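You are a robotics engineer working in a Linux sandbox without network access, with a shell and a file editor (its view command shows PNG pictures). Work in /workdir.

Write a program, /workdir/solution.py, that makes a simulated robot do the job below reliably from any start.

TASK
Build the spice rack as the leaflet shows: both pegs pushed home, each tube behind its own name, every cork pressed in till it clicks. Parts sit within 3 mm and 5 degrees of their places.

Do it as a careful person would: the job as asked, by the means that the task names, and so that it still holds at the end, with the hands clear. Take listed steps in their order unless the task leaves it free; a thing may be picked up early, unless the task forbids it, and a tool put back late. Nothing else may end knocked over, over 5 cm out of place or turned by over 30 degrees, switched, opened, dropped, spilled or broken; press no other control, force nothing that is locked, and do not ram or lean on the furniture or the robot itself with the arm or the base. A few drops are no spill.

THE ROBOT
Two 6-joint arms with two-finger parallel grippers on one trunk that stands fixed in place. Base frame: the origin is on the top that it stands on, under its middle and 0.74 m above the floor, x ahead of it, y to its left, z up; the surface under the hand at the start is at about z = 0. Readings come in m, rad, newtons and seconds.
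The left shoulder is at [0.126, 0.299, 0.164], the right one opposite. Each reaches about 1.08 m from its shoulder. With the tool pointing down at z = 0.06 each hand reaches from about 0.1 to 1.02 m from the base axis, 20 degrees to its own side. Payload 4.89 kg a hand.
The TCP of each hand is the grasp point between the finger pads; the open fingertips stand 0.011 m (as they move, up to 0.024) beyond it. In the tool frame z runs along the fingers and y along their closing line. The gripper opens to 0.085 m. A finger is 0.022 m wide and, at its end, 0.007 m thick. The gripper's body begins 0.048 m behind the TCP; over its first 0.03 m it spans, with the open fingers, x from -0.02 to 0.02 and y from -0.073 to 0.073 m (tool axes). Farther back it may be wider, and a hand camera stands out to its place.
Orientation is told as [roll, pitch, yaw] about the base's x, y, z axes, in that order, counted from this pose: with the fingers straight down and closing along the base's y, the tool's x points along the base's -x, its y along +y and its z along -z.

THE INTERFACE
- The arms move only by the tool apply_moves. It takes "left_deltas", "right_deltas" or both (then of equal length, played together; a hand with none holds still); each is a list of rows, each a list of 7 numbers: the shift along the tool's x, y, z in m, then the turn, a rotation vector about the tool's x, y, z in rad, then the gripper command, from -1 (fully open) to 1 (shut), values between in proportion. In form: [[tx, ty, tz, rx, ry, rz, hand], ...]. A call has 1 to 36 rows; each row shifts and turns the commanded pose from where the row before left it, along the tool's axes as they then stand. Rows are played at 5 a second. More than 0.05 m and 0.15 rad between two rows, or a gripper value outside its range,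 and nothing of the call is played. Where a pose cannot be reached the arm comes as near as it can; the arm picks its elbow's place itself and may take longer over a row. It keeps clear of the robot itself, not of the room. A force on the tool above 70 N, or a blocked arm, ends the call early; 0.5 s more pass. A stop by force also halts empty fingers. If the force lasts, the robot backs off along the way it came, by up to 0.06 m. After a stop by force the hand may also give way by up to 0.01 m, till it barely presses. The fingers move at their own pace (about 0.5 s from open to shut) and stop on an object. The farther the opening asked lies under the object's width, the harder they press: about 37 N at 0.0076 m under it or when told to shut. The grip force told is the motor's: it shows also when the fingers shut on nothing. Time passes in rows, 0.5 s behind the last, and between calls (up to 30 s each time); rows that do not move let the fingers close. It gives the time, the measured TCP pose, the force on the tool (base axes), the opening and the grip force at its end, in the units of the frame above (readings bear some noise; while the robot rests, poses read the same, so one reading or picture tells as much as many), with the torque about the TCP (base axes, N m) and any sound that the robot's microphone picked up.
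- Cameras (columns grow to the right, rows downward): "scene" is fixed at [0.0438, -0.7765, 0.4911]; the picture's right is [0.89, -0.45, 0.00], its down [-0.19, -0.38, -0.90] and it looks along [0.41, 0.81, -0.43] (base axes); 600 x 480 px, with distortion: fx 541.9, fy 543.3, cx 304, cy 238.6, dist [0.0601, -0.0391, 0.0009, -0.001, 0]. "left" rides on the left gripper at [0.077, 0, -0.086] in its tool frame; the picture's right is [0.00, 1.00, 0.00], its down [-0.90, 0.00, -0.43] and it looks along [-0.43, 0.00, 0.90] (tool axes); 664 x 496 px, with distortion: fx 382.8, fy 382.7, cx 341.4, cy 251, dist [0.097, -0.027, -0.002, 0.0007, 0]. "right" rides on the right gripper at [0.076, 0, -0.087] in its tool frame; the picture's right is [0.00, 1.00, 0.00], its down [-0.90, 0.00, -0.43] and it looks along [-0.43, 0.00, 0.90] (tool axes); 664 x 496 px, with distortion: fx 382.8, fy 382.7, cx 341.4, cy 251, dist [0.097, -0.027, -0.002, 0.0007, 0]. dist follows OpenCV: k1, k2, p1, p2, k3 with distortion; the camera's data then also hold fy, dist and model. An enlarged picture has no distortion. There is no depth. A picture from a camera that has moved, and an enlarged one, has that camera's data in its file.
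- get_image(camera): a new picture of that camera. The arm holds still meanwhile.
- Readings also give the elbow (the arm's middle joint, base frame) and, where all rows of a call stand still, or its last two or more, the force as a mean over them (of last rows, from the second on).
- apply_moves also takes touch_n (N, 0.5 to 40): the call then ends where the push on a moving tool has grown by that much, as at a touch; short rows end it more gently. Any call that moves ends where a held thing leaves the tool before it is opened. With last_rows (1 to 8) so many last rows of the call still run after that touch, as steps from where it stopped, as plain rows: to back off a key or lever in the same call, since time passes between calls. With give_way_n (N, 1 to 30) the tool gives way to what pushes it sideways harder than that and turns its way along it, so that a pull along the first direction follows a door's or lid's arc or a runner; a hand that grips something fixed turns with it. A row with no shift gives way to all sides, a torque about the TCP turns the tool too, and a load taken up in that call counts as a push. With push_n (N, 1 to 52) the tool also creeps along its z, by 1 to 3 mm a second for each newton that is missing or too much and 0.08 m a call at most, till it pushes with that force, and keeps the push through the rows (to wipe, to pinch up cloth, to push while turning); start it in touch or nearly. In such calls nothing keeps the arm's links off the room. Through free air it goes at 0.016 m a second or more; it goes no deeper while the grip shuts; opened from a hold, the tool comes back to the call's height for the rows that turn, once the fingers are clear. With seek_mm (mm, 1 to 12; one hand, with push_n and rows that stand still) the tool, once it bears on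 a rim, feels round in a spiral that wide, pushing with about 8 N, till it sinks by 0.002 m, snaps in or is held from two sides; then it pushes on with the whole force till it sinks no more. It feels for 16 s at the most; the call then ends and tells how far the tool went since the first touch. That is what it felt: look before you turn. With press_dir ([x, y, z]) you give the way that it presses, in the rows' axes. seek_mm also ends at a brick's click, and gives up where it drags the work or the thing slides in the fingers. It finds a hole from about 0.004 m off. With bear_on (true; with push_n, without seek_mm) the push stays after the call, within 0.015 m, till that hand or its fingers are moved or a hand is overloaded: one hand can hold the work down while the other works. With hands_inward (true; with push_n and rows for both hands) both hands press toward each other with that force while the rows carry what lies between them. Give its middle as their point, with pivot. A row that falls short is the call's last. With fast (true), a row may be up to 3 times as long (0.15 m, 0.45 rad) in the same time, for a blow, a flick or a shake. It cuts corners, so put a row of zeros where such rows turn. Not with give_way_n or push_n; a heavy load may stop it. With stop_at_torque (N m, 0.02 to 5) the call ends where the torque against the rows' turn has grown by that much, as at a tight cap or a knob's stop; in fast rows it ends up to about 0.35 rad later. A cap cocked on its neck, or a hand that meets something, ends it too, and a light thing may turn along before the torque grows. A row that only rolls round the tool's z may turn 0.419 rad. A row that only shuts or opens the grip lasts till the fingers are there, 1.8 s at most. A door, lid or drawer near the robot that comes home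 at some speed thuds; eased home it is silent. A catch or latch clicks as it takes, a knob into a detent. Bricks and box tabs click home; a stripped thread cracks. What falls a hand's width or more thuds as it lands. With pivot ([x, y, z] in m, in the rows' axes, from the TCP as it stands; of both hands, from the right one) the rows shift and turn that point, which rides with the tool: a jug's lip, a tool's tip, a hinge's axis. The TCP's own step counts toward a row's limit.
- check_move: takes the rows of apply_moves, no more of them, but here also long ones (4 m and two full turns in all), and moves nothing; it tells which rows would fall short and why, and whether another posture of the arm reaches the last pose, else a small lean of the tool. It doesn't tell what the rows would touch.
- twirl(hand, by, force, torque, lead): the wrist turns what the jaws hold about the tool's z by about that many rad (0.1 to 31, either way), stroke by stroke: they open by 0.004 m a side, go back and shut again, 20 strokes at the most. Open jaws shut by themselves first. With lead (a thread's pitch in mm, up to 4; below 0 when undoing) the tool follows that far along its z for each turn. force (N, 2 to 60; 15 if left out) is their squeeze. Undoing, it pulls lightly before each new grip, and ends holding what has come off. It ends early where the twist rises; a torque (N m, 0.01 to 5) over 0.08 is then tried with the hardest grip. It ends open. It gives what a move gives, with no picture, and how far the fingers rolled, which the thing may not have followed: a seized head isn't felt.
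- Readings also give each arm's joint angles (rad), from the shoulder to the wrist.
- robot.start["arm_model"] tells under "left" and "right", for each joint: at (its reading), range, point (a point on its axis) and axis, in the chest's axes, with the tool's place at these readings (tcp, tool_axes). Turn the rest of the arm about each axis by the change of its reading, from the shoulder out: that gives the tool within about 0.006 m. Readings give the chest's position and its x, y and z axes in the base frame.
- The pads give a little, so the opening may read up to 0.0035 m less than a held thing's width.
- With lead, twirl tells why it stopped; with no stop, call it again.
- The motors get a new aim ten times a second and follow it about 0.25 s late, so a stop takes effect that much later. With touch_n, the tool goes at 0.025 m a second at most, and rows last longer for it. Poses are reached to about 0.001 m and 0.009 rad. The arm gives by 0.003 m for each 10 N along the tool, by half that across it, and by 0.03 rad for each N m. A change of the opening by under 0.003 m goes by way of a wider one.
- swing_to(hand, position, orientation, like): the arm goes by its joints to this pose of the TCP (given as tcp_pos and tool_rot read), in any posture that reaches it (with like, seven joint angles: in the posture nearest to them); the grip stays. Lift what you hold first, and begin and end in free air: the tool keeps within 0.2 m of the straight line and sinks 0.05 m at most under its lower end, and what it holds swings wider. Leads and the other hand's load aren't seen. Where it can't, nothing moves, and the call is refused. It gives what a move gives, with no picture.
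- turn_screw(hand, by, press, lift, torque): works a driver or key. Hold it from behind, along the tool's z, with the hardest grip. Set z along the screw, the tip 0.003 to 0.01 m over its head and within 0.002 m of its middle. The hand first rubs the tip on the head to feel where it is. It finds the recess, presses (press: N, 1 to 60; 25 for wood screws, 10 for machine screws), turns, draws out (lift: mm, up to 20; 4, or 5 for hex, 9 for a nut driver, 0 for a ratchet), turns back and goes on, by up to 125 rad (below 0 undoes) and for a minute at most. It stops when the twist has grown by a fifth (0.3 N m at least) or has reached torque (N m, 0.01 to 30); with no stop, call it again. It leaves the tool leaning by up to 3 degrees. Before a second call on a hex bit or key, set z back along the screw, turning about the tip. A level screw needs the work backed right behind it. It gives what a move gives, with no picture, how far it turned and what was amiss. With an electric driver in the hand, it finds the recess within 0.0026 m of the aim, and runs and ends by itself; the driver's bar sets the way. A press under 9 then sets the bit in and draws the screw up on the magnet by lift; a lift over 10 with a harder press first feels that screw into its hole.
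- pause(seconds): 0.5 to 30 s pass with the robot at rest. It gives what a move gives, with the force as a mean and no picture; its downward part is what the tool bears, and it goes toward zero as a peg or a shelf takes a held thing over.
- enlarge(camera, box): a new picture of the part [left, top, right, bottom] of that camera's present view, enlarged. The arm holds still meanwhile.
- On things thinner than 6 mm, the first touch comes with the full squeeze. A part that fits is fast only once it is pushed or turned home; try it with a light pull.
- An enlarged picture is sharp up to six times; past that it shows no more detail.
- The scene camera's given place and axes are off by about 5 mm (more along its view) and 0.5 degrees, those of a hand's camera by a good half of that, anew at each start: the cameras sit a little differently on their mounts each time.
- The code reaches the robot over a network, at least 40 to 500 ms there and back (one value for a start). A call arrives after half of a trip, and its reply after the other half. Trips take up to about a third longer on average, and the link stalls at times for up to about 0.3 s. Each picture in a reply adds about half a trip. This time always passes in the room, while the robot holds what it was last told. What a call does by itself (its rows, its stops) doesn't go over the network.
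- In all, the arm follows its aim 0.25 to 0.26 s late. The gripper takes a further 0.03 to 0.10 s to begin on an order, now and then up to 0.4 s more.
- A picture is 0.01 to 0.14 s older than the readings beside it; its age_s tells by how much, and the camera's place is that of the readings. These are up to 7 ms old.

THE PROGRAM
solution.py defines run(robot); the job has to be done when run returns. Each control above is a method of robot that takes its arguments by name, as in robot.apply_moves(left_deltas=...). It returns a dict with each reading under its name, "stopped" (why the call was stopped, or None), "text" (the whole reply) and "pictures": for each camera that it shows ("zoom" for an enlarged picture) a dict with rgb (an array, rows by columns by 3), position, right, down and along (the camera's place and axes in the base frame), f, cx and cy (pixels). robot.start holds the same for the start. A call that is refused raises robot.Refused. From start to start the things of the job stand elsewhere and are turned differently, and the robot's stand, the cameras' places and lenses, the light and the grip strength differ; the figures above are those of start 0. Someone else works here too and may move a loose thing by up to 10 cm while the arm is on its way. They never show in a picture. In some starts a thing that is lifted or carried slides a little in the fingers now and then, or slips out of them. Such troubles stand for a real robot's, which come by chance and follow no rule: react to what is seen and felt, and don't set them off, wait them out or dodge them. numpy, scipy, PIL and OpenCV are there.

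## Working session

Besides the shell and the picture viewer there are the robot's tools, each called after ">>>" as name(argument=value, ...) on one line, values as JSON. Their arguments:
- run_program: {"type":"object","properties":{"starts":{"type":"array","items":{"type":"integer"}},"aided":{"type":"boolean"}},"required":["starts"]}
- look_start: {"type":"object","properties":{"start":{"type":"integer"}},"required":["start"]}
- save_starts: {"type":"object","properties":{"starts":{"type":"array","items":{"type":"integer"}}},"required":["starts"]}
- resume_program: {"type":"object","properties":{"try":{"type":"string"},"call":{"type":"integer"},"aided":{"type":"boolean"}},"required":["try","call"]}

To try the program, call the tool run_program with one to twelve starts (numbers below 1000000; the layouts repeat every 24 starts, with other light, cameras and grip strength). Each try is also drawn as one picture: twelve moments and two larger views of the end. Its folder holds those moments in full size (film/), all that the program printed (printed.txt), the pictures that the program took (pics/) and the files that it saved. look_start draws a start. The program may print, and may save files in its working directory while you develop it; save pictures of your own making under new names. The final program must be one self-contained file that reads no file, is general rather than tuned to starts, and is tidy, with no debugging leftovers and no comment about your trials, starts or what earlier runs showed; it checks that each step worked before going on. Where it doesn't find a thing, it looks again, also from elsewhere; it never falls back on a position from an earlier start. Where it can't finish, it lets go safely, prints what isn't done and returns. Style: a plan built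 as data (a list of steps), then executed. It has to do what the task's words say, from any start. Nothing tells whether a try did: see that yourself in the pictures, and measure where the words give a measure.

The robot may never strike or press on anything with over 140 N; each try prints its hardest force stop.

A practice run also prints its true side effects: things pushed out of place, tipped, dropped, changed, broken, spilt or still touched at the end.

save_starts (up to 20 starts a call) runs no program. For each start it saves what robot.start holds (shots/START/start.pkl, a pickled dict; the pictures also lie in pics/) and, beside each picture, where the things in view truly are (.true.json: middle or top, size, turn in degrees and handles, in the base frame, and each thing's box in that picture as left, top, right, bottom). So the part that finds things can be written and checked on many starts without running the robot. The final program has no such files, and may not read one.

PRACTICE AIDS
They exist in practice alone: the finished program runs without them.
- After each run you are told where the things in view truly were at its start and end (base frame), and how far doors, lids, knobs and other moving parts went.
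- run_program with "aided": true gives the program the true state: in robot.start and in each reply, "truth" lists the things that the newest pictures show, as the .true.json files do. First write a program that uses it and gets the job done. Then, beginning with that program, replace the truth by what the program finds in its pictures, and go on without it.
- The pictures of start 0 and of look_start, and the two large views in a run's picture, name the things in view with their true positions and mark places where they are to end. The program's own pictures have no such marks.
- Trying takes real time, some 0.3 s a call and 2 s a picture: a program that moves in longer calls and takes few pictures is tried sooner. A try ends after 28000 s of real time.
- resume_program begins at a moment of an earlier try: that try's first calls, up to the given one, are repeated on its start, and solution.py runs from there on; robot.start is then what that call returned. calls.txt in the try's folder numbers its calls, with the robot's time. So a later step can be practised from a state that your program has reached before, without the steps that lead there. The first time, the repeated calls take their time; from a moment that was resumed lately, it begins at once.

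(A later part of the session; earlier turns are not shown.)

```bash
cd /workdir; ls; ls dev src; wc -l src/*.py; cat dev/build.sh; cat src/a_geom.py src/b_world.py
```

```text
dev
pics
runs
shots
solution.py
src
start0
dev:
a.png
b.png
b_with_pads.py.txt
build.sh
c1_with_pads.py.txt
cal0.npy
cmcheck.py
fitdims.py
kin.py
lib0.py
lib1.py
lib2.py
lint.py
m0.png
m1.png
m2.png
m3.png
mk.py
mont.py
mounts.pkl
off.py
ortho.py
rec.py
sum.py
t_drop.py
t_move.py
t_plan.py
t_survey.py
tiles.py
truth.pkl
truth.py
views.py
vis0.py
wrap.py

src:
a_geom.py
b_world.py
c1_edges.py
c2_search.py
d_arm.py
e_plan.py
f_cell.py
  182 src/a_geom.py
  188 src/b_world.py
  232 src/c1_edges.py
  190 src/c2_search.py
  226 src/d_arm.py
  204 src/e_plan.py
  416 src/f_cell.py
 1638 total
#!/bin/bash
cd /workdir; cat src/*.py > /tmp/core.py; python3 dev/lint.py /tmp/core.py
if [ "$1" = final ]; then cp /tmp/core.py solution.py; else (cat /tmp/core.py; echo; [ "$1" = drop ] && echo "DROP_TEST = True" || echo "DROP_TEST = False"; cat dev/wrap.py) > solution.py; fi
python3 -c "import ast;ast.parse(open('/workdir/solution.py').read())"; wc -l /tmp/core.py
"""Builds the spice rack of the leaflet with two arms and their hand cameras.

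The table is surveyed, the hand cameras are calibrated on the plinth, and then the steps of
PLAN are carried out. Each step measures its part anew, plans its moves against a model of
the table, and is checked by touch and by sight before the next one begins.
Lengths are in metres; a pose is a 4 x 4 matrix in the base frame.
"""
import re
from collections import Counter
from contextlib import suppress
from dataclasses import dataclass, field, replace
from functools import cache, cached_property
from itertools import product

import cv2
import numpy as np
from scipy.ndimage import gaussian_filter1d
from scipy.optimize import linear_sum_assignment
from scipy.spatial.distance import cdist
from scipy.spatial.transform import Rotation

MM = 0.001
HANDS = ("right", "left")


class Trouble(Exception):
    """A step did not go as meant; it may be tried again."""


class NoWay(Trouble):
    """An arm has no way to a pose, and has not moved."""


# ---------------------------------------------------------------- poses

def pose(position=(0, 0, 0), rotation=None):
    T = np.eye(4)
    T[:3, 3] = position
    if rotation is not None:
        T[:3, :3] = rotation
    return T


def turn(vector):
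    return Rotation.from_rotvec(vector).as_matrix()


def flat(x=0.0, y=0.0, z=0.0, yaw=0.0):
    return pose((x, y, z), turn((0, 0, yaw)))


def nudged(T, step):
    """T shifted by step[:3] and turned about its own origin by step[3:], in base axes."""
    return pose(T[:3, 3] + step[:3], turn(step[3:]) @ T[:3, :3])


def shifted(T, shift):
    return pose(T[:3, 3] + shift, T[:3, :3])


def raised(T, height):
    return shifted(T, (0, 0, height))


def difference(A, B):
    """The step that nudges pose B into pose A."""
    return np.r_[A[:3, 3] - B[:3, 3], Rotation.from_matrix(A[:3, :3] @ B[:3, :3].T).as_rotvec()]


def place(T, points):
    return np.asarray(points) @ T[:3, :3].T + T[:3, 3]


def heading(T):
    return np.arctan2(T[1, 0], T[0, 0])


def norm(v):
    return np.linalg.norm(v, axis=-1)


inv = np.linalg.inv
UP = np.array([0.0, 0.0, 1.0])
DOWN = pose(rotation=np.diag([-1.0, 1.0, -1.0]))


# ---------------------------------------------------------------- the robot's own shape

SHOULDER = np.array([0.06, -0.42, 0.164])
MIRROR = {"right": np.ones(3), "left": np.array([1.0, -1.0, 1.0])}
JOINT_LOW = np.array([-2.9, -1.6, 0.3, -1.1, 0.5, -2.98])
JOINT_HIGH = np.array([2.9, 1.9, 2.8, 4.7, 2.65, 2.98])
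PARKED = np.array([1.4, -0.15, 0.6, 0.45, np.pi / 2, 1.4])
OPEN = 0.085


def forward(hand, q):
    """Tool poses for rows of joint angles, and the links as (from, to, radius, spheres)."""
    q1, q2, q3, q4, q5, q6 = np.atleast_2d(q).T[:, :, None]
    out = np.hstack([np.cos(q1), np.sin(q1), 0 * q1])
    side = np.cross(UP, out)
    upper = np.sin(q2) * out + np.cos(q2) * UP
    fore = np.sin(q2 + q3) * out + np.cos(q2 + q3) * UP
    wrist = np.cos(q2 + q3 - q4) * out - np.sin(q2 + q3 - q4) * UP
    z = np.cross(side, wrist) * np.sin(q5) + side * np.cos(q5)
    x = -wrist * np.cos(q6) - np.cross(z, wrist) * np.sin(q6)
    base = SHOULDER + 0 * out
    elbow = base + 0.425 * upper + 0.007 * side
    first = elbow + 0.392 * fore
    second = first + 0.127 * side
    third = second + 0.1 * wrist
    links = [(base + 0.038 * side, base + 0.158 * side, 0.062, 4),
             (base + 0.138 * side + 0.05 * upper, base + 0.138 * side + 0.4 * upper, 0.052, 9),
             (elbow + 0.02 * side, elbow + 0.14 * side, 0.056, 4),
             (elbow + 0.04 * fore, first, 0.041, 10),
             (first - 0.02 * side, second, 0.042, 5),
             (second + 0.04 * wrist, third + 0.01 * wrist, 0.042, 3),
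             (third - 0.02 * z, third + 0.06 * z, 0.042, 3)]
    m = MIRROR[hand]
    T = np.tile(np.eye(4), (len(q1), 1, 1))
    T[:, :3, :3] = np.stack([x, np.cross(z, x), z], axis=2) * m * m[:, None]
    T[:, :3, 3] = (third + 0.242 * z) * m
    return T, [(a * m, b * m, radius, count) for a, b, radius, count in links]


def inverse(hand, poses):
    """Joint angles, elbow up, for tool poses; a row is NaN where the arm does not reach."""
    T, m = np.reshape(poses, (-1, 4, 4)), MIRROR[hand]
    x, z = T[:, :3, 0] * m, T[:, :3, 2] * m
    d = T[:, :3, 3] * m - 0.242 * z - SHOULDER
    with np.errstate(invalid="ignore"):
        q1 = np.arctan2(d[:, 1], d[:, 0]) - np.arcsin(0.134 / np.hypot(d[:, 0], d[:, 1]))
        out = np.stack([np.cos(q1), np.sin(q1), 0 * q1], axis=1)
        pitch = np.arctan2(-(z * out).sum(1), -z[:, 2])
        wrist = np.cos(pitch)[:, None] * out - np.sin(pitch)[:, None] * UP
        d = d - 0.1 * wrist
        far, high = (d * out).sum(1), d[:, 2]
        q3 = np.arccos((far ** 2 + high ** 2 - 0.425 ** 2 - 0.392 ** 2) / (2 * 0.425 * 0.392))
        q2 = np.arctan2(far, high) - np.arctan2(0.392 * np.sin(q3), 0.425 + 0.392 * np.cos(q3))
        q5 = np.arccos((z * np.cross(UP, out)).sum(1))
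    q6 = np.arctan2(-(x * np.cross(z, wrist)).sum(1), -(x * wrist).sum(1))
    return np.stack([q1, q2, q3, q2 + q3 - pitch, q5, q6], axis=1)


def fingertip(gap):
    """How far the fingertips stand beyond the TCP at this opening."""
    return 0.024 - 0.0572 * (1 - np.sqrt(1 - ((gap / 2 - 0.005) / 0.0572) ** 2))


def gripper_spheres(gap):
    """Rows of x, y, z and radius in the tool frame: body, camera and fingers."""
    half, tip = gap / 2 / MM, fingertip(gap) / MM
    balls = [(0, 0, -150, 42), (0, 0, -120, 43), (0, 0, -88, 41), (-38, 0, -100, 24),
             (50, 0, -118, 24), (81, 0, -98, 32)]
    for s in (-1, 1):
        balls += [(0, s * 48, -72, 22), (0, s * (34 + half / 2), -52, 18)]
        for x in (-7, 0, 7):
            balls += [(x, s * (half + 4), tip - back, 4.3) for back in (4, 11, 18, 25)]
        for x in (-6, 6):
            balls += [(x, s * (half + 8), tip - 33, 8), (x, s * (half + 17), tip - 49, 13)]
    return np.array(balls) * MM


def arm_spheres(hand, q, riders):
    """Centres (poses, spheres, 3) and radii of the arm's links, then of what rides on the tool."""
    T, links = forward(hand, q)
    centres = [np.linspace(a, b, count, axis=1) for a, b, _, count in links]
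    radii = [np.full(count, radius) for _, _, radius, count in links]
    centres.append(np.einsum("nij,kj->nki", T[:, :3, :3], riders[:, :3]) + T[:, None, :3, 3])
    return np.concatenate(centres, axis=1), np.concatenate(radii + [riders[:, 3]])


def column(start, end, radius, count):
    return np.c_[np.linspace(start, end, count), np.full(count, radius)]


UPPER_ARM, WRIST = 13, 27  # where, among the spheres, the one ends and the other begins
TRUNK = np.vstack([column((0, 0, 0.08), (-0.13, 0, 0.9), 0.026, 30),
                   column((-0.07, 0, 0.05), (0.02, 0, 0.05), 0.05, 4),
                   column((0, 0, 0.01), (-0.12, 0, 0.93), 0.055, 2)])
FEET = {hand: column((0.06, -0.42 * m[1], 0.02), (0.06, -0.42 * m[1], 0.185), 0.064, 6)
        for hand, m in MIRROR.items()}


# ---------------------------------------------------------------- the things on the table

def solid(centre, half, radius=0.0):
    """An upright box in mm, grown sideways by radius: a cylinder if it has no width."""
    return np.r_[centre, half, radius] * MM


def segment(a, b):
    """Rows of point and direction along a straight edge given in mm."""
    a, b = np.array(a, float), np.array(b, float)
    length = norm(b - a)
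    count = int(np.clip(length / 2.5, 3, 50))
    along = np.tile((b - a) / length, (count, 1))
    return np.c_[(a + along * np.linspace(1.5, length - 1.5, count)[:, None]) * MM, along]


def rectangle(centre, half):
    """The edges of a rectangle whose half size is 0 along one axis."""
    u, v = np.diag(half)[np.nonzero(half)]
    corners = np.array(centre) + [-u - v, u - v, u + v, v - u]
    return np.vstack([segment(corners[i - 1], corners[i]) for i in range(4)])


def circle(centre, radius):
    angle = np.linspace(0, 2 * np.pi, 24, endpoint=False)
    out = np.c_[np.cos(angle), np.sin(angle), 0 * angle]
    return np.c_[(centre + radius * out) * MM, np.cross(UP, out)]


POCKETS = np.arange(-120, 121, 40)
ROW, ENDS = 10.5, (-158, 158)
PATCHES = [((x, -14.5, 24), (17.2, 6.5, 0)) for x in POCKETS]
LABEL_RIMS = [(z, 12.6) for z in (23, 59.2, 97.7, 108.2)]
SOLIDS = {
    "plinth": [solid((0, 0, 12), (180, 42.5, 12))],
    "rail": [solid((0, 0, 7), (180, 22, 7))],
    "upright": [solid((0, 0, 7), (9, 15, 7)), solid((0, 0, 40), (9, 22, 26)),
                solid((0, 0, 81.5), (9, 12, 15.5)), solid((0, 0, 99), (6.35, 9.25, 2))],
    "peg": [solid((0, -20, 0), (7.9, 11.8, 7.7)), solid((0, 9.9, 0), (4, 18.1, 4))],
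    "tube": [solid((0, 0, 66.5), (0, 0, 63), 12.5)],
    "cork": [solid((0, 0, 18.5), (0, 0, 6.5), 12.85), solid((0, 0, 7.5), (0, 0, 4.5), 9.5),
             solid((0, 0, 1.5), (0, 0, 1.5), 8)],
    "holder": [solid((0, 0, 14), (104.5, 52, 14))],
    "block": [solid((0, 0, 11), (65, 35, 11))],
    "leaflet": [solid((0, 150, -0.5), (210, 150, 0.5))],
}
MARKS = {
    "plinth": [rectangle(*patch) for patch in PATCHES] + [circle((x, ROW, 24), 13.25) for x in POCKETS],
    "rail": [circle((x, 0, 14), 13.45) for x in POCKETS] + [rectangle((x, 0, 14), (9.6, 12.5, 0)) for x in ENDS],
    "upright": [rectangle((0, y, 84.5), (4.5, 0, 4.5)) for y in (-12, 12)],
    "peg": [rectangle((0, 32, 0), (2, 0, 2))] + [segment((4 * x, 28, 4), (2 * x, 32, 2)) for x in (-1, 1)],
    "tube": [circle((0, 0, z), r) for z, r in ((3.5, 12.4), *LABEL_RIMS, (129.8, 11.8))],
    "cork": [circle((0, 0, z), r) for z, r in ((0, 7.8), (12, 12.85), (25, 12.7))],
    "block": [rectangle((x, 0, 22), (10, 16, 0)) for x in (-35, 35)],
}
ROUND = ("tube", "cork")  # their rims are rounded, and are given as marks
LOAD_SPHERES = {
    "rail": np.vstack([column((-168, y, 7), (168, y, 7), 14, 18) for y in (-11, 11)]) * MM,
    "upright": np.vstack([column((0, y, 10), (0, y, 60), 14, 4) for y in (-11, 11)]) * MM,
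    "peg": column((0, -24, 0), (0, 26, 0), 10, 5) * MM,
    "tube": column((0, 0, 10), (0, 0, 100), 14, 7) * MM,
    "cork": column((0, 0, 10), (0, 0, 16), 14, 2) * MM,
}


@dataclass(eq=False)
class Thing:
    kind: str
    T: np.ndarray
    name: str = ""
    built: bool = False
    failures: Counter = field(default_factory=Counter)  # by hand
    close_ups: list = field(default_factory=list)  # views of it as it lies now
    way_out: np.ndarray = field(default_factory=lambda: 0.03 * UP)  # the shift that takes it off its place

    @property
    def points(self):
        return place(self.T, fixed_edges(self.kind)[:, :3])

    @property
    def middle(self):
        points = fixed_edges(self.kind)[:, :3]
        return place(self.T, (points.min(axis=0) + points.max(axis=0)) / 2)


@cache
def fixed_edges(kind):
    """The edges of a kind's solids, but for those where two solids join, and its marks."""
    rows = list(MARKS.get(kind, []))
    for s in [] if kind in ROUND else SOLIDS[kind]:
        centre, half = s[:3] / MM, s[3:6] / MM
        ends = [centre - half * UP, centre + half * UP]
        corners = half * [(1, 1, 0), (1, -1, 0), (-1, 1, 0), (-1, -1, 0)]
        edges = np.vstack([rectangle(end, half * [1, 1, 0]) for end in ends]
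                          + [segment(ends[0] + c, ends[1] + c) for c in corners if half[2] > 2])
        rows.append(edges[distance_from([o for o in SOLIDS[kind] if o is not s], edges[:, :3]) > 0.1 * MM])
    return np.vstack(rows)


def outline(kind, eye):
    """Rows of point and direction along all edges of a kind, as seen from eye in its frame."""
    rows = [fixed_edges(kind)]
    for _, _, z, _, _, half, radius in np.array(SOLIDS[kind]) / MM:
        if 0 < radius < norm(eye[:2]) / MM:
            for side in (-1, 1):
                angle = np.arctan2(eye[1], eye[0]) + side * np.arccos(radius * MM / norm(eye[:2]))
                x, y = radius * np.cos(angle), radius * np.sin(angle)
                rows.append(segment((x, y, z - half), (x, y, z + half)))
    return np.vstack(rows)


def distance_from(solids, points):
    nearest = np.full(points.shape[:-1], 1.0)
    for s in solids:
        d = np.abs(points - s[:3]) - s[3:6]
        aside = np.hypot(np.maximum(d[..., 0], 0), np.maximum(d[..., 1], 0)) - s[6]
        nearest = np.minimum(nearest, np.hypot(np.maximum(aside, 0), np.maximum(d[..., 2], 0)))
    return nearest


def distance_to(things, points):
    """Distance from each point to the nearest of the things."""
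    nearest = np.full(points.shape[:-1], 1.0)
    for thing in things:
        local = (points - thing.T[:3, 3]) @ thing.T[:3, :3]
        nearest = np.minimum(nearest, distance_from(SOLIDS[thing.kind], local))
    return nearest


def sphere_gaps(centres, radii, others):
    d = cdist(centres.reshape(-1, 3), others[:, :3]) - others[:, 3]
    return d.min(axis=1).reshape(centres.shape[:-1]) - radii


WALL_MARGIN = np.array([0.05, 0.01])  # a window frame and sill stand out of the front wall


class Table:
    """What is known to stand on the table, and how much room it leaves an arm."""

    def __init__(self):
        self.things = []
        self.last_seen = None  # where a thing that is missed now was last
        self.low, self.high = np.array([0.02, -0.6]), np.array([0.74, 0.59])

    def all(self, kind):
        return [t for t in self.things if t.kind == kind]

    def named(self, name):
        return next((t for t in self.things if t.name == name), None)

    def parts_for(self, step):
        """The part that has the step's name, or else the nameless ones of its kind."""
        parts = self.all(step.kind)
        return [t for t in parts if t.name == step.name] or [t for t in parts if not t.name]

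    @property
    def anchor(self):
        """The part of the rack by which its place is best measured."""
        return self.named("rail") or self.named("plinth")

    def move_rack(self, part, T):
        """Moves all that is built as one body, so that this part of it comes to pose T."""
        change = T @ inv(part.T)
        for thing in self.things:
            if thing.built:
                thing.T = change @ thing.T

    def forget(self, thing):
        self.things.remove(thing)
        self.last_seen = thing.middle

    def room(self, hand, q, riders, other_arm, ignore=()):
        """Per pose and sphere: the distance to the things, and the room to spare to the robot."""
        lawful = ((q > JOINT_LOW) & (q < JOINT_HIGH)).all(axis=1)
        centres, radii = arm_spheres(hand, np.where(lawful[:, None], q, PARKED), riders)
        things = distance_to([t for t in self.things if t not in ignore], centres)
        walls = (self.high - WALL_MARGIN - centres[..., :2]).min(axis=2)
        things = np.minimum(np.minimum(things, walls), centres[..., 2]) - radii
        robot = np.minimum(sphere_gaps(centres, radii, TRUNK) - 0.005,
                           sphere_gaps(centres, radii, other_arm) - 0.024)
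        own = norm(centres[:, WRIST:, None] - centres[:, None, :UPPER_ARM]) - radii[:UPPER_ARM]
        own = np.minimum(own.min(axis=2), sphere_gaps(centres[:, WRIST:], 0, FEET[hand]))
        robot[:, WRIST:] = np.minimum(robot[:, WRIST:], own - radii[WRIST:] - 0.028)
        robot[~lawful] = -1.0
        return things, robot
```

```bash
cd /workdir; cat src/c1_edges.py src/c2_search.py
```

```text
# ---------------------------------------------------------------- pictures and edge fitting

def grain_of(tone):
    """Cosine and sine of twice the angle of the edge's normal at each pixel; 0 off edges."""
    smooth = cv2.GaussianBlur(tone, (0, 0), 1.0)
    slope = np.gradient(smooth, axis=1) + 1j * np.gradient(smooth, axis=0)
    grain = (slope ** 2).sum(axis=2) / ((np.abs(slope) ** 2).sum(axis=2) + 0.02 ** 2)
    return np.dstack([grain.real, grain.imag]).astype(np.float32)


class View:
    """One picture of a hand camera, with what is needed to compare a model with it."""

    def __init__(self, picture, arm, robot_spheres):
        self.arm, self.lens = arm, picture
        self.given = pose(picture["position"], np.c_[picture["right"], picture["down"], picture["along"]])
        self.rgb = picture["rgb"].astype(np.float32)
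        self.size = np.array(self.rgb.shape[1::-1])
        red, green, blue = np.moveaxis(np.log(self.rgb + 12), 2, 0)
        self.tone = np.dstack([(red + green + blue) / 3, red - blue, green - (red + blue) / 2])
        self.grain = grain_of(self.tone)
        self.robot_depth = self.depth_of(robot_spheres)

    @property
    def T(self):
        return self.given @ pose(self.arm.mount[:3], turn(self.arm.mount[3:]))

    @property
    def eye(self):
        return self.T[:3, 3]

    @cached_property
    def table_tone(self):
        points = np.mgrid[0.05:0.7:0.01, -0.48:0.58:0.01, 0:1].reshape(3, -1).T
        return np.median(sample(self.tone, self.project(points[self.shows(points)])), axis=0)

    def depth_of(self, spheres):
        """Distance to the nearest sphere along the ray of every fourth pixel."""
        lens = self.lens
        matrix = np.array([[lens["f"], 0, lens["cx"]], [0, lens["fy"], lens["cy"]], [0, 0, 1]])
        pixels = np.dstack(np.meshgrid(*(np.arange(2.0, n + 2, 4) for n in self.size)))
        rays = cv2.undistortPoints(pixels.reshape(-1, 1, 2), matrix, np.array(lens["dist"]))[:, 0]
        rays = np.c_[rays, np.ones(len(rays))]
        rays /= norm(rays)[:, None]
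        depth = np.full(len(rays), 9.0)
        for centre, radius in zip(place(inv(self.given), spheres[:, :3]), spheres[:, 3]):
            if norm(centre) > radius + 0.02:
                along = rays @ centre
                hit = (along > 0) & (centre @ centre - along ** 2 < radius ** 2)
                depth[hit] = np.minimum(depth[hit], along[hit])
        return cv2.erode(depth.reshape(pixels.shape[:2]), np.ones((3, 3)))

    def project(self, points):
        lens, T = self.lens, self.T
        d = (points - T[:3, 3]) @ T[:3, :3]
        x, y = (np.clip(d[..., i] / np.maximum(d[..., 2], 1e-6), -1.4, 1.4) for i in (0, 1))
        k1, k2, p1, p2, k3 = lens["dist"]
        r2 = np.minimum(x * x + y * y, 1.5)
        scale = 1 + r2 * (k1 + r2 * (k2 + r2 * k3))
        return np.stack([lens["f"] * (x * scale + 2 * p1 * x * y + p2 * (r2 + 2 * x * x)) + lens["cx"],
                         lens["fy"] * (y * scale + p1 * (r2 + 2 * y * y) + 2 * p2 * x * y) + lens["cy"]], -1)

    def shows(self, points):
        """Which points are in the picture and not behind the robot."""
        uv = self.project(points)
        u, v = np.moveaxis(np.clip(uv, 0, self.size - 1).astype(int) // 4, -1, 0)
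        framed = ((uv > 5) & (uv < self.size - 6)).all(axis=-1)
        return framed & (norm(points - self.eye) < self.robot_depth[v, u])

    def pixels_per_metre(self, point):
        return self.lens["f"] / norm(point - self.eye)


def sample(image, uv):
    rows = uv.reshape(len(uv), -1, 2).astype(np.float32)
    found = cv2.remap(image, rows, None, cv2.INTER_LINEAR)
    return found.reshape(uv.shape[:-1] + image.shape[2:])


def hidden(things, eye, points):
    """Which points lie behind one of the things."""
    blocked = np.zeros(len(points), bool)
    for thing in things:
        start = place(inv(thing.T), eye)
        ray = place(inv(thing.T), points) - start + 1e-9
        for s in SOLIDS[thing.kind]:
            o, half = start - s[:3], s[3:6] + [s[6], s[6], 0] - 0.3 * MM
            a, b = (-half - o) / ray, (half - o) / ray
            near, far = np.minimum(a, b).max(axis=1), np.maximum(a, b).min(axis=1)
            if s[6]:
                speed = (ray[:, :2] ** 2).sum(axis=1)
                middle = -ray[:, :2] @ o[:2] / speed
                chord = np.sqrt(np.maximum(middle ** 2 - (o[:2] @ o[:2] - half[0] ** 2) / speed, 0))
                near, far = np.maximum(near, middle - chord), np.minimum(far, middle + chord)
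            blocked |= (near < far) & (near < 1) & (far > 0)
    return blocked


def visible_edges(thing, view, around):
    """The thing's edge points (own frame) that the view shows, their pixels and normals."""
    edges = outline(thing.kind, place(inv(thing.T), view.eye))
    points = place(thing.T, edges[:, :3])
    keep = view.shows(points)
    keep[keep] = ~hidden([t for t in around if t is not thing] + [thing], view.eye, points[keep])
    uv = view.project(points[keep])
    along = view.project(place(thing.T, edges[keep, :3] + 0.1 * MM * edges[keep, 3:])) - uv
    return edges[keep, :3], uv, along[:, ::-1] * [1, -1] / (norm(along)[:, None] + 1e-12)


def agreement(grain, uv, normals):
    """From -1 to 1: how well edges at these pixels run as the normals say."""
    doubled = np.c_[normals[:, 0] ** 2 - normals[:, 1] ** 2, 2 * normals[:, 0] * normals[:, 1]]
    return (sample(grain, uv) * doubled).sum(axis=-1)


def support(thing, views, around):
    """How well the views bear the thing out; about 0 where there is nothing."""
    marks = [np.zeros(8)]
    for view in views:
        _, uv, normals = visible_edges(thing, view, around)
        if len(uv):
            marks.append(agreement(view.grain, uv, normals))
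    return float(np.concatenate(marks).mean())


def sweep(thing, views, freedom, around):
    """Moves the thing to the best pose on a grid over the first three rows of its freedom."""
    sights = [(view, *visible_edges(thing, view, around)) for view in views]
    sights = [sight for sight in sights if len(sight[1]) > 8]
    if not sights:
        return
    grain = max(1.2 * MM, 1.4 / max(sight[0].pixels_per_metre(thing.middle) for sight in sights))
    arms = outline(thing.kind, UP)[:, :3] @ thing.T[:3, :3].T
    reach = [norm(row[:3] + np.cross(row[3:], arms)).max() for row in freedom[:3]]
    axes = [np.linspace(-1, 1, 2 * min(int(r / grain), 12) + 1) * (r > grain) for r in reach]
    grid = np.stack(np.meshgrid(*axes), axis=-1).reshape(-1, len(axes))
    steps = grid @ freedom[:3]
    turns = turn(steps[:, 3:]) @ thing.T[:3, :3]
    total, count = 0, 0
    for view, local, _, normals in sights:
        some = slice(None, None, len(local) * len(sights) // 400 + 1)
        points = np.einsum("nij,kj->nki", turns, local[some]) + (thing.T[:3, 3] + steps[:, :3])[:, None]
        blurred = cv2.GaussianBlur(view.grain, (0, 0), 0.6 * grain * view.pixels_per_metre(thing.middle))
        total = total + agreement(blurred, view.project(points), normals[some]).sum(axis=1)
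        count += points.shape[1]
    thing.T = nudged(thing.T, steps[np.argmax(total / count - 0.02 * (grid ** 2).sum(axis=1))])


@dataclass
class Matches:
    """Edge points of a thing (own frame), and the pixels at which a view shows those edges."""
    thing: Thing
    view: View
    points: np.ndarray
    pixels: np.ndarray
    normals: np.ndarray  # metres per pixel
    weights: np.ndarray

    def misses(self):
        return ((self.view.project(place(self.thing.T, self.points)) - self.pixels) * self.normals).sum(axis=1)


def matches(thing, view, around, reach):
    """For each visible edge point, the nearest clear edge along its normal in the picture."""
    local, uv, normals = visible_edges(thing, view, around)
    if len(uv) < 8:
        return []
    scale = view.pixels_per_metre(thing.middle)
    reach = max(1.5, reach * scale)
    offsets = np.arange(-reach - 2, reach + 2.01, 0.25)
    aside = normals[:, None, None, ::-1] * [1, -1] * np.linspace(-1.5, 1.5, 4)[:, None]
    colours = sample(view.rgb, uv[:, None, None] + normals[:, None, None] * offsets[:, None, None] + aside)
    colours = colours.mean(axis=2)
    slope = 4 * norm(gaussian_filter1d(colours, 3, axis=1, order=1)) / (colours.mean(axis=(1, 2))[:, None] + 20)
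    peak = (slope > np.roll(slope, 1, axis=1)) & (slope >= np.roll(slope, -1, axis=1))
    peak &= np.abs(offsets) <= reach
    best = np.argmax(np.sqrt(slope) * peak * np.exp(-0.8 * (offsets / reach) ** 2), axis=1)
    strength = (slope * peak)[np.arange(len(best)), best]
    good = strength > 0.02
    pixels = uv + normals * offsets[best, None]
    return [Matches(thing, view, local[good], pixels[good], normals[good] / scale, np.minimum(strength[good] / 0.12, 1))]


def least_squares(found, apply, size, tolerance):
    """Calls apply(x) with the x (prior: within 1) that lays the edges on their matches."""
    x = np.zeros(size)

    def misses(x):
        apply(x)
        return np.concatenate([match.misses() for match in found])

    for _ in range(4 if found else 0):
        miss = misses(x)
        slope = np.array([misses(x + 1e-3 * e) - miss for e in np.eye(size)]) / 1e-3
        weight = np.concatenate([match.weights for match in found]) / (1 + (miss / tolerance) ** 2) / MM ** 2
        x = x - np.linalg.solve(slope * weight @ slope.T + np.eye(size), slope * weight @ miss + x)
    apply(x)


def fit(thing, views, freedom, around=()):
    """Moves the thing, within the rows of its freedom, onto its edges; returns its support."""
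    around = [t for t in around if norm(t.middle - thing.middle) < 0.4]
    sweep(thing, views, freedom, around)
    for reach in (2 * MM, 1.2 * MM, 0.8 * MM):
        found, start = [match for view in views for match in matches(thing, view, around, reach)], thing.T
        least_squares(found, lambda x: setattr(thing, "T", nudged(start, x @ freedom)), len(freedom), reach / 3)
    return support(thing, views, around)


def sliding(distance, angle):
    """The freedom of a thing that lies on the table."""
    return np.diag([distance, distance, 0, 0, 0, angle])[[0, 1, 5]]


def calibrate(arm, plinth, views):
    """Finds how the arm's camera sits, and the plinth with it, from views all round the plinth."""
    found, spread = [], np.repeat([5 * MM, 0.01], 3)
    for view in views:
        seen = Thing("plinth", plinth.T)
        if fit(seen, [view], sliding(0.014, 0.04)) > FOUND:
            found += [replace(match, thing=plinth) for match in matches(seen, view, [], 1.5 * MM)]
    for reach in (6 * MM, 1.5 * MM, 0.8 * MM):
        start, mount = plinth.T, arm.mount

        def apply(x):
            plinth.T, arm.mount = nudged(start, x[:3] @ sliding(0.02, 0.05)), mount + x[3:] * spread

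        least_squares(found, apply, 9, reach / 3)
        found = [match for view in views for match in matches(plinth, view, [], 1.2 * MM)]
    return sum(support(plinth, [view], []) > 0.65 for view in views) >= 3


# ---------------------------------------------------------------- searching the table

FOUND, SURE = 0.45, 0.62  # of the support that views give a thing
CELL = 2.5 * MM


def tipped(height, x=0.0, y=0.0):
    return pose((0, 0, height * MM), turn(np.radians((x, y, 0))))


# Ways to rest on the table: the pose, the range of its turn, and the heights at which it is sought.
RESTS = {
    "plinth": [(tipped(0), (0, 360), (24,))],
    "leaflet": [(tipped(4, x=60), (-120, -60), (4,))],
    "holder": [(tipped(0), (0, 180), (26,))],
    "rail": [(tipped(0), (0, 180), (12,))],
    "block": [(tipped(0), (0, 180), (20,))],
    "upright": [(tipped(0), (0, 180), (45, 85)), (tipped(22, x=90), (0, 360), (30,)),
                (tipped(9, y=90), (0, 360), (16,))],
    "peg": [(tipped(8), (0, 360), (11,))],
    "cork": [(tipped(0), (0, 1), (22,)), (tipped(25.5, x=180), (0, 1), (10,)),
             (tipped(12.9, x=90), (0, 360), (15,)), (tipped(7.7, x=67), (0, 360), (15,))],
    "tube": [(tipped(0), (0, 1), (40, 100)), (tipped(12.6, x=90), (0, 360), (15,))],
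}
GREY = ("plinth", "leaflet")
SLOTS = [(27 * i, 29 if i % 2 == 0 else -29) for i in range(-3, 4)]


def silhouette(view, things):
    mask = np.zeros(view.rgb.shape[:2], np.uint8)
    corners = np.array([(x, y, z) for x in (-1, 1) for y in (-1, 1) for z in (-1, 1)])
    for thing in things:
        for s in SOLIDS[thing.kind]:
            points = s[:3] + corners * (s[3:6] + MM)
            if s[6]:
                points = (points[:2, None] + circle((0, 0, 0), s[6] / MM)[:, :3]).reshape(-1, 3)
            points = np.linspace(points[:, None], points[None, ::len(points) // 8], 5).reshape(-1, 3)
            cv2.fillConvexPoly(mask, cv2.convexHull(view.project(place(thing.T, points)).astype(np.int32)), 1)
    return mask


def layer(kind, views, masks, grid):
    """A level cut through all views: how its edges run, or how far it has the kind's colour."""
    lowest, total, count = 1, 0, 0
    for view, mask in zip(views, masks):
        uv = view.project(grid)
        shown = (view.shows(grid) & (sample(mask, uv) == 0))[..., None]
        tone = sample(view.tone, uv) - view.table_tone
        tint = norm(tone)[..., None] if kind == "tube" else tone[..., 1:2]  # wood is redder than the table
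        value = grain_of(tone) if kind in GREY else np.clip(tint / 0.35, 0, 1)
        lowest, total, count = np.minimum(lowest, np.where(shown, value, 1)), total + value * shown, count + shown
    mean = total / np.maximum(count, 1)
    return mean if kind in GREY else (mean + lowest * (count > 0)) / 2


def pattern(kind, T, z, cells):
    """What the layer at height z holds around a thing of this kind at pose T."""
    if kind in GREY:
        edges = fixed_edges(kind)
        points, along = place(T, edges[:, :3]), edges[:, 3:] @ T[:3, :3].T
        level = np.abs(points[:, 2] - z) < 2 * MM
        doubled = np.c_[along[:, 0] ** 2 - along[:, 1] ** 2, -2 * along[:, 0] * along[:, 1]]
        kernel = np.zeros((2 * cells + 1, 2 * cells + 1, 2))
        np.add.at(kernel, tuple(np.round(points[level, :2] / CELL).astype(int).T + cells), doubled[level])
        return kernel / level.sum()
    span = np.arange(-cells, cells + 1) * CELL
    away = distance_from(SOLIDS[kind], place(inv(T), np.stack(np.meshgrid(span, span, z, indexing="ij"), -1)))
    inside, rim = away < 1.3 * MM, (away > 3 * MM) & (away < 9 * MM)
    return inside / inside.sum() - rim / rim.sum()


def candidates(kind, views, known, low, high, count):
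    """Poses at which the layers look most like the kind."""
    masks = [silhouette(view, known) for view in views]
    xs, ys = (np.arange(a, b, CELL) for a, b in zip(low, high))
    radius = norm(fixed_edges(kind)[:, :3]).max()
    poses = []
    for rest, (first, last), heights in RESTS[kind]:
        grids = [np.stack(np.meshgrid(xs, ys, z * MM, indexing="ij"), -1)[:, :, 0] for z in heights]
        layers = np.dstack([layer(kind, views, masks, grid) for grid in grids]).astype(np.float32)
        peaks = []
        for yaw in np.arange(np.radians(first), np.radians(last), min(0.26, 8 * MM / radius)):
            kernels = np.dstack([pattern(kind, flat(yaw=yaw) @ rest, z * MM, int(radius / CELL) + 5)
                                 for z in heights])
            score = sum(cv2.filter2D(layers[..., i], -1, kernels[..., i], borderType=cv2.BORDER_CONSTANT)
                        for i in range(layers.shape[2])) / len(heights)
            tops = np.argwhere((score > 0.12) & (score == cv2.dilate(score, np.ones((7, 7)))))
            peaks += [(score[i, j], xs[i], ys[j], yaw) for i, j in tops]
        chosen = []
        for peak in sorted(peaks, reverse=True):
            if len(chosen) < count and not any(np.hypot(peak[1] - p[1], peak[2] - p[2]) < 0.015
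                                               and np.cos(peak[3] - p[3]) > 0.7 for p in chosen):
                chosen.append(peak)
        poses += [flat(x, y, 0, yaw) @ rest for _, x, y, yaw in chosen]
    return poses


def lying_freedom(thing, distance):
    """How a thing on the table may be off: shifted, and turned by a little more at its ends."""
    radius = norm(fixed_edges(thing.kind)[:, :3] @ thing.T[:2, :3].T).max()
    on_end = thing.kind in ROUND and abs(thing.T[2, 2]) > 0.9
    return sliding(distance, 0 if on_end else min(0.45, 1.5 * distance / radius))


def overlaps(thing, others):
    return (distance_to(others, 0.85 * thing.points + 0.15 * thing.middle) == 0).mean() > 0.1


def restings(kind, spot, step):
    """Things of a kind in all ways to rest over a spot, turned in steps of so many degrees."""
    for rest, turns, _ in RESTS[kind]:
        for yaw in np.radians(np.arange(*turns, step)):
            thing = Thing(kind, flat(yaw=yaw) @ rest)
            thing.T = shifted(thing.T, (spot - thing.middle) * [1, 1, 0])
            yield thing


def best_resting(thing, views, around):
    """The support and the pose of the way to rest in the thing's place that the views bear out best."""
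    others = [t for t in around if t is not thing]
    guesses = [guess for guess in restings(thing.kind, thing.middle, 30) if not overlaps(guess, others)]
    rated = [(fit(guess, views, lying_freedom(guess, 0.008), others), guess.T) for guess in guesses]
    return max(rated, key=lambda pair: pair[0], default=(0, None))


def search(kind, count, views, known, low, high):
    """Up to count things of a kind that lie between low and high and are not among the known."""
    rated = []
    for T in candidates(kind, views, known, low, high, count + 4):
        thing = Thing(kind, T)
        freedom = sliding(0.02, 0.03) if kind == "leaflet" else lying_freedom(thing, 0.008)
        rated.append((fit(thing, views, freedom, known), thing))
    found = []
    for score, thing in sorted(rated, key=lambda pair: -pair[0]):
        if len(found) < count and score > FOUND and not overlaps(thing, known + found):
            found.append(thing)
    return found


def tubes_in(holder, views, known):
    """The tubes that stand in the holder, whichever way round it is."""
    ways = [[Thing("tube", holder.T @ flat(yaw=yaw) @ flat(x * MM, y * MM, 8 * MM)) for x, y in SLOTS]
            for yaw in (0, np.pi)]
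    tubes = max(ways, key=lambda way: sum(support(tube, views, known + way) for tube in way))
    tubes = [tube for tube in tubes if distance_to([t for t in known if t.kind == "tube"], tube.middle) > 0]
    return [tube for tube in tubes if fit(tube, views, sliding(0.003, 0)[:2], known + tubes) > FOUND]


def border(views, known, axis, near, far):
    """Where the table ends along an axis: the first long straight edge from near to far."""
    across = np.arange(0.1, 0.72, 0.01) if axis else np.arange(-0.5, 0.6, 0.015)
    for at in np.arange(near, far, np.sign(far - near) * 2 * MM):
        points = np.insert(np.c_[across, 0 * across], axis, at, axis=1)
        marks = [np.zeros(10)]
        for view in views:
            shown = points[view.shows(points) & ~hidden(known, view.eye, points)]
            if len(shown):
                uv = view.project(shown)
                along = view.project(shown + MM * np.eye(3)[1 - axis]) - uv
                marks.append(agreement(view.grain, uv, along[:, ::-1] * [1, -1] / norm(along)[:, None]))
        if np.concatenate(marks).mean() > 0.6:
            return at
    return None


def colour(thing, points, normals, views, around):
    """The chroma of the thing's surface at these points, against that of the table."""
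    points, normals = place(thing.T, points), normals @ thing.T[:3, :3].T
    tones, weights = [np.zeros((1, 2))], [[1e-6]]
    for view in views:
        facing = ((view.eye - points) * normals).sum(axis=1) / norm(view.eye - points)
        good = (facing > 0.1) & view.shows(points) & ~hidden(around, view.eye, points)
        if good.any():
            uv = view.project(points[good])
            tones.append((sample(view.tone, uv) - view.table_tone)[:, 1:])
            weights.append(facing[good] ** 2 * np.where(sample(view.rgb, uv).max(axis=1) < 245, 1, 0.02))
    chroma = np.average(np.vstack(tones), axis=0, weights=np.concatenate(weights))
    return chroma / (norm(chroma) + 0.15)


def patch_colours(plinth, views, around):
    spots = np.array([(x, y, 0) for x in (-10, 0, 10) for y in (-2, 2)])
    return np.array([colour(plinth, (centre + spots) * MM, UP + 0 * spots, views, around) for centre, _ in PATCHES])


def tube_colour(tube, views, around):
    rings = np.vstack([circle((0, 0, z), 12.6) for z in (28, 54, 101, 104)])
    return colour(tube, rings[:, :3], np.cross(rings[:, 3:], UP), views, around)
```

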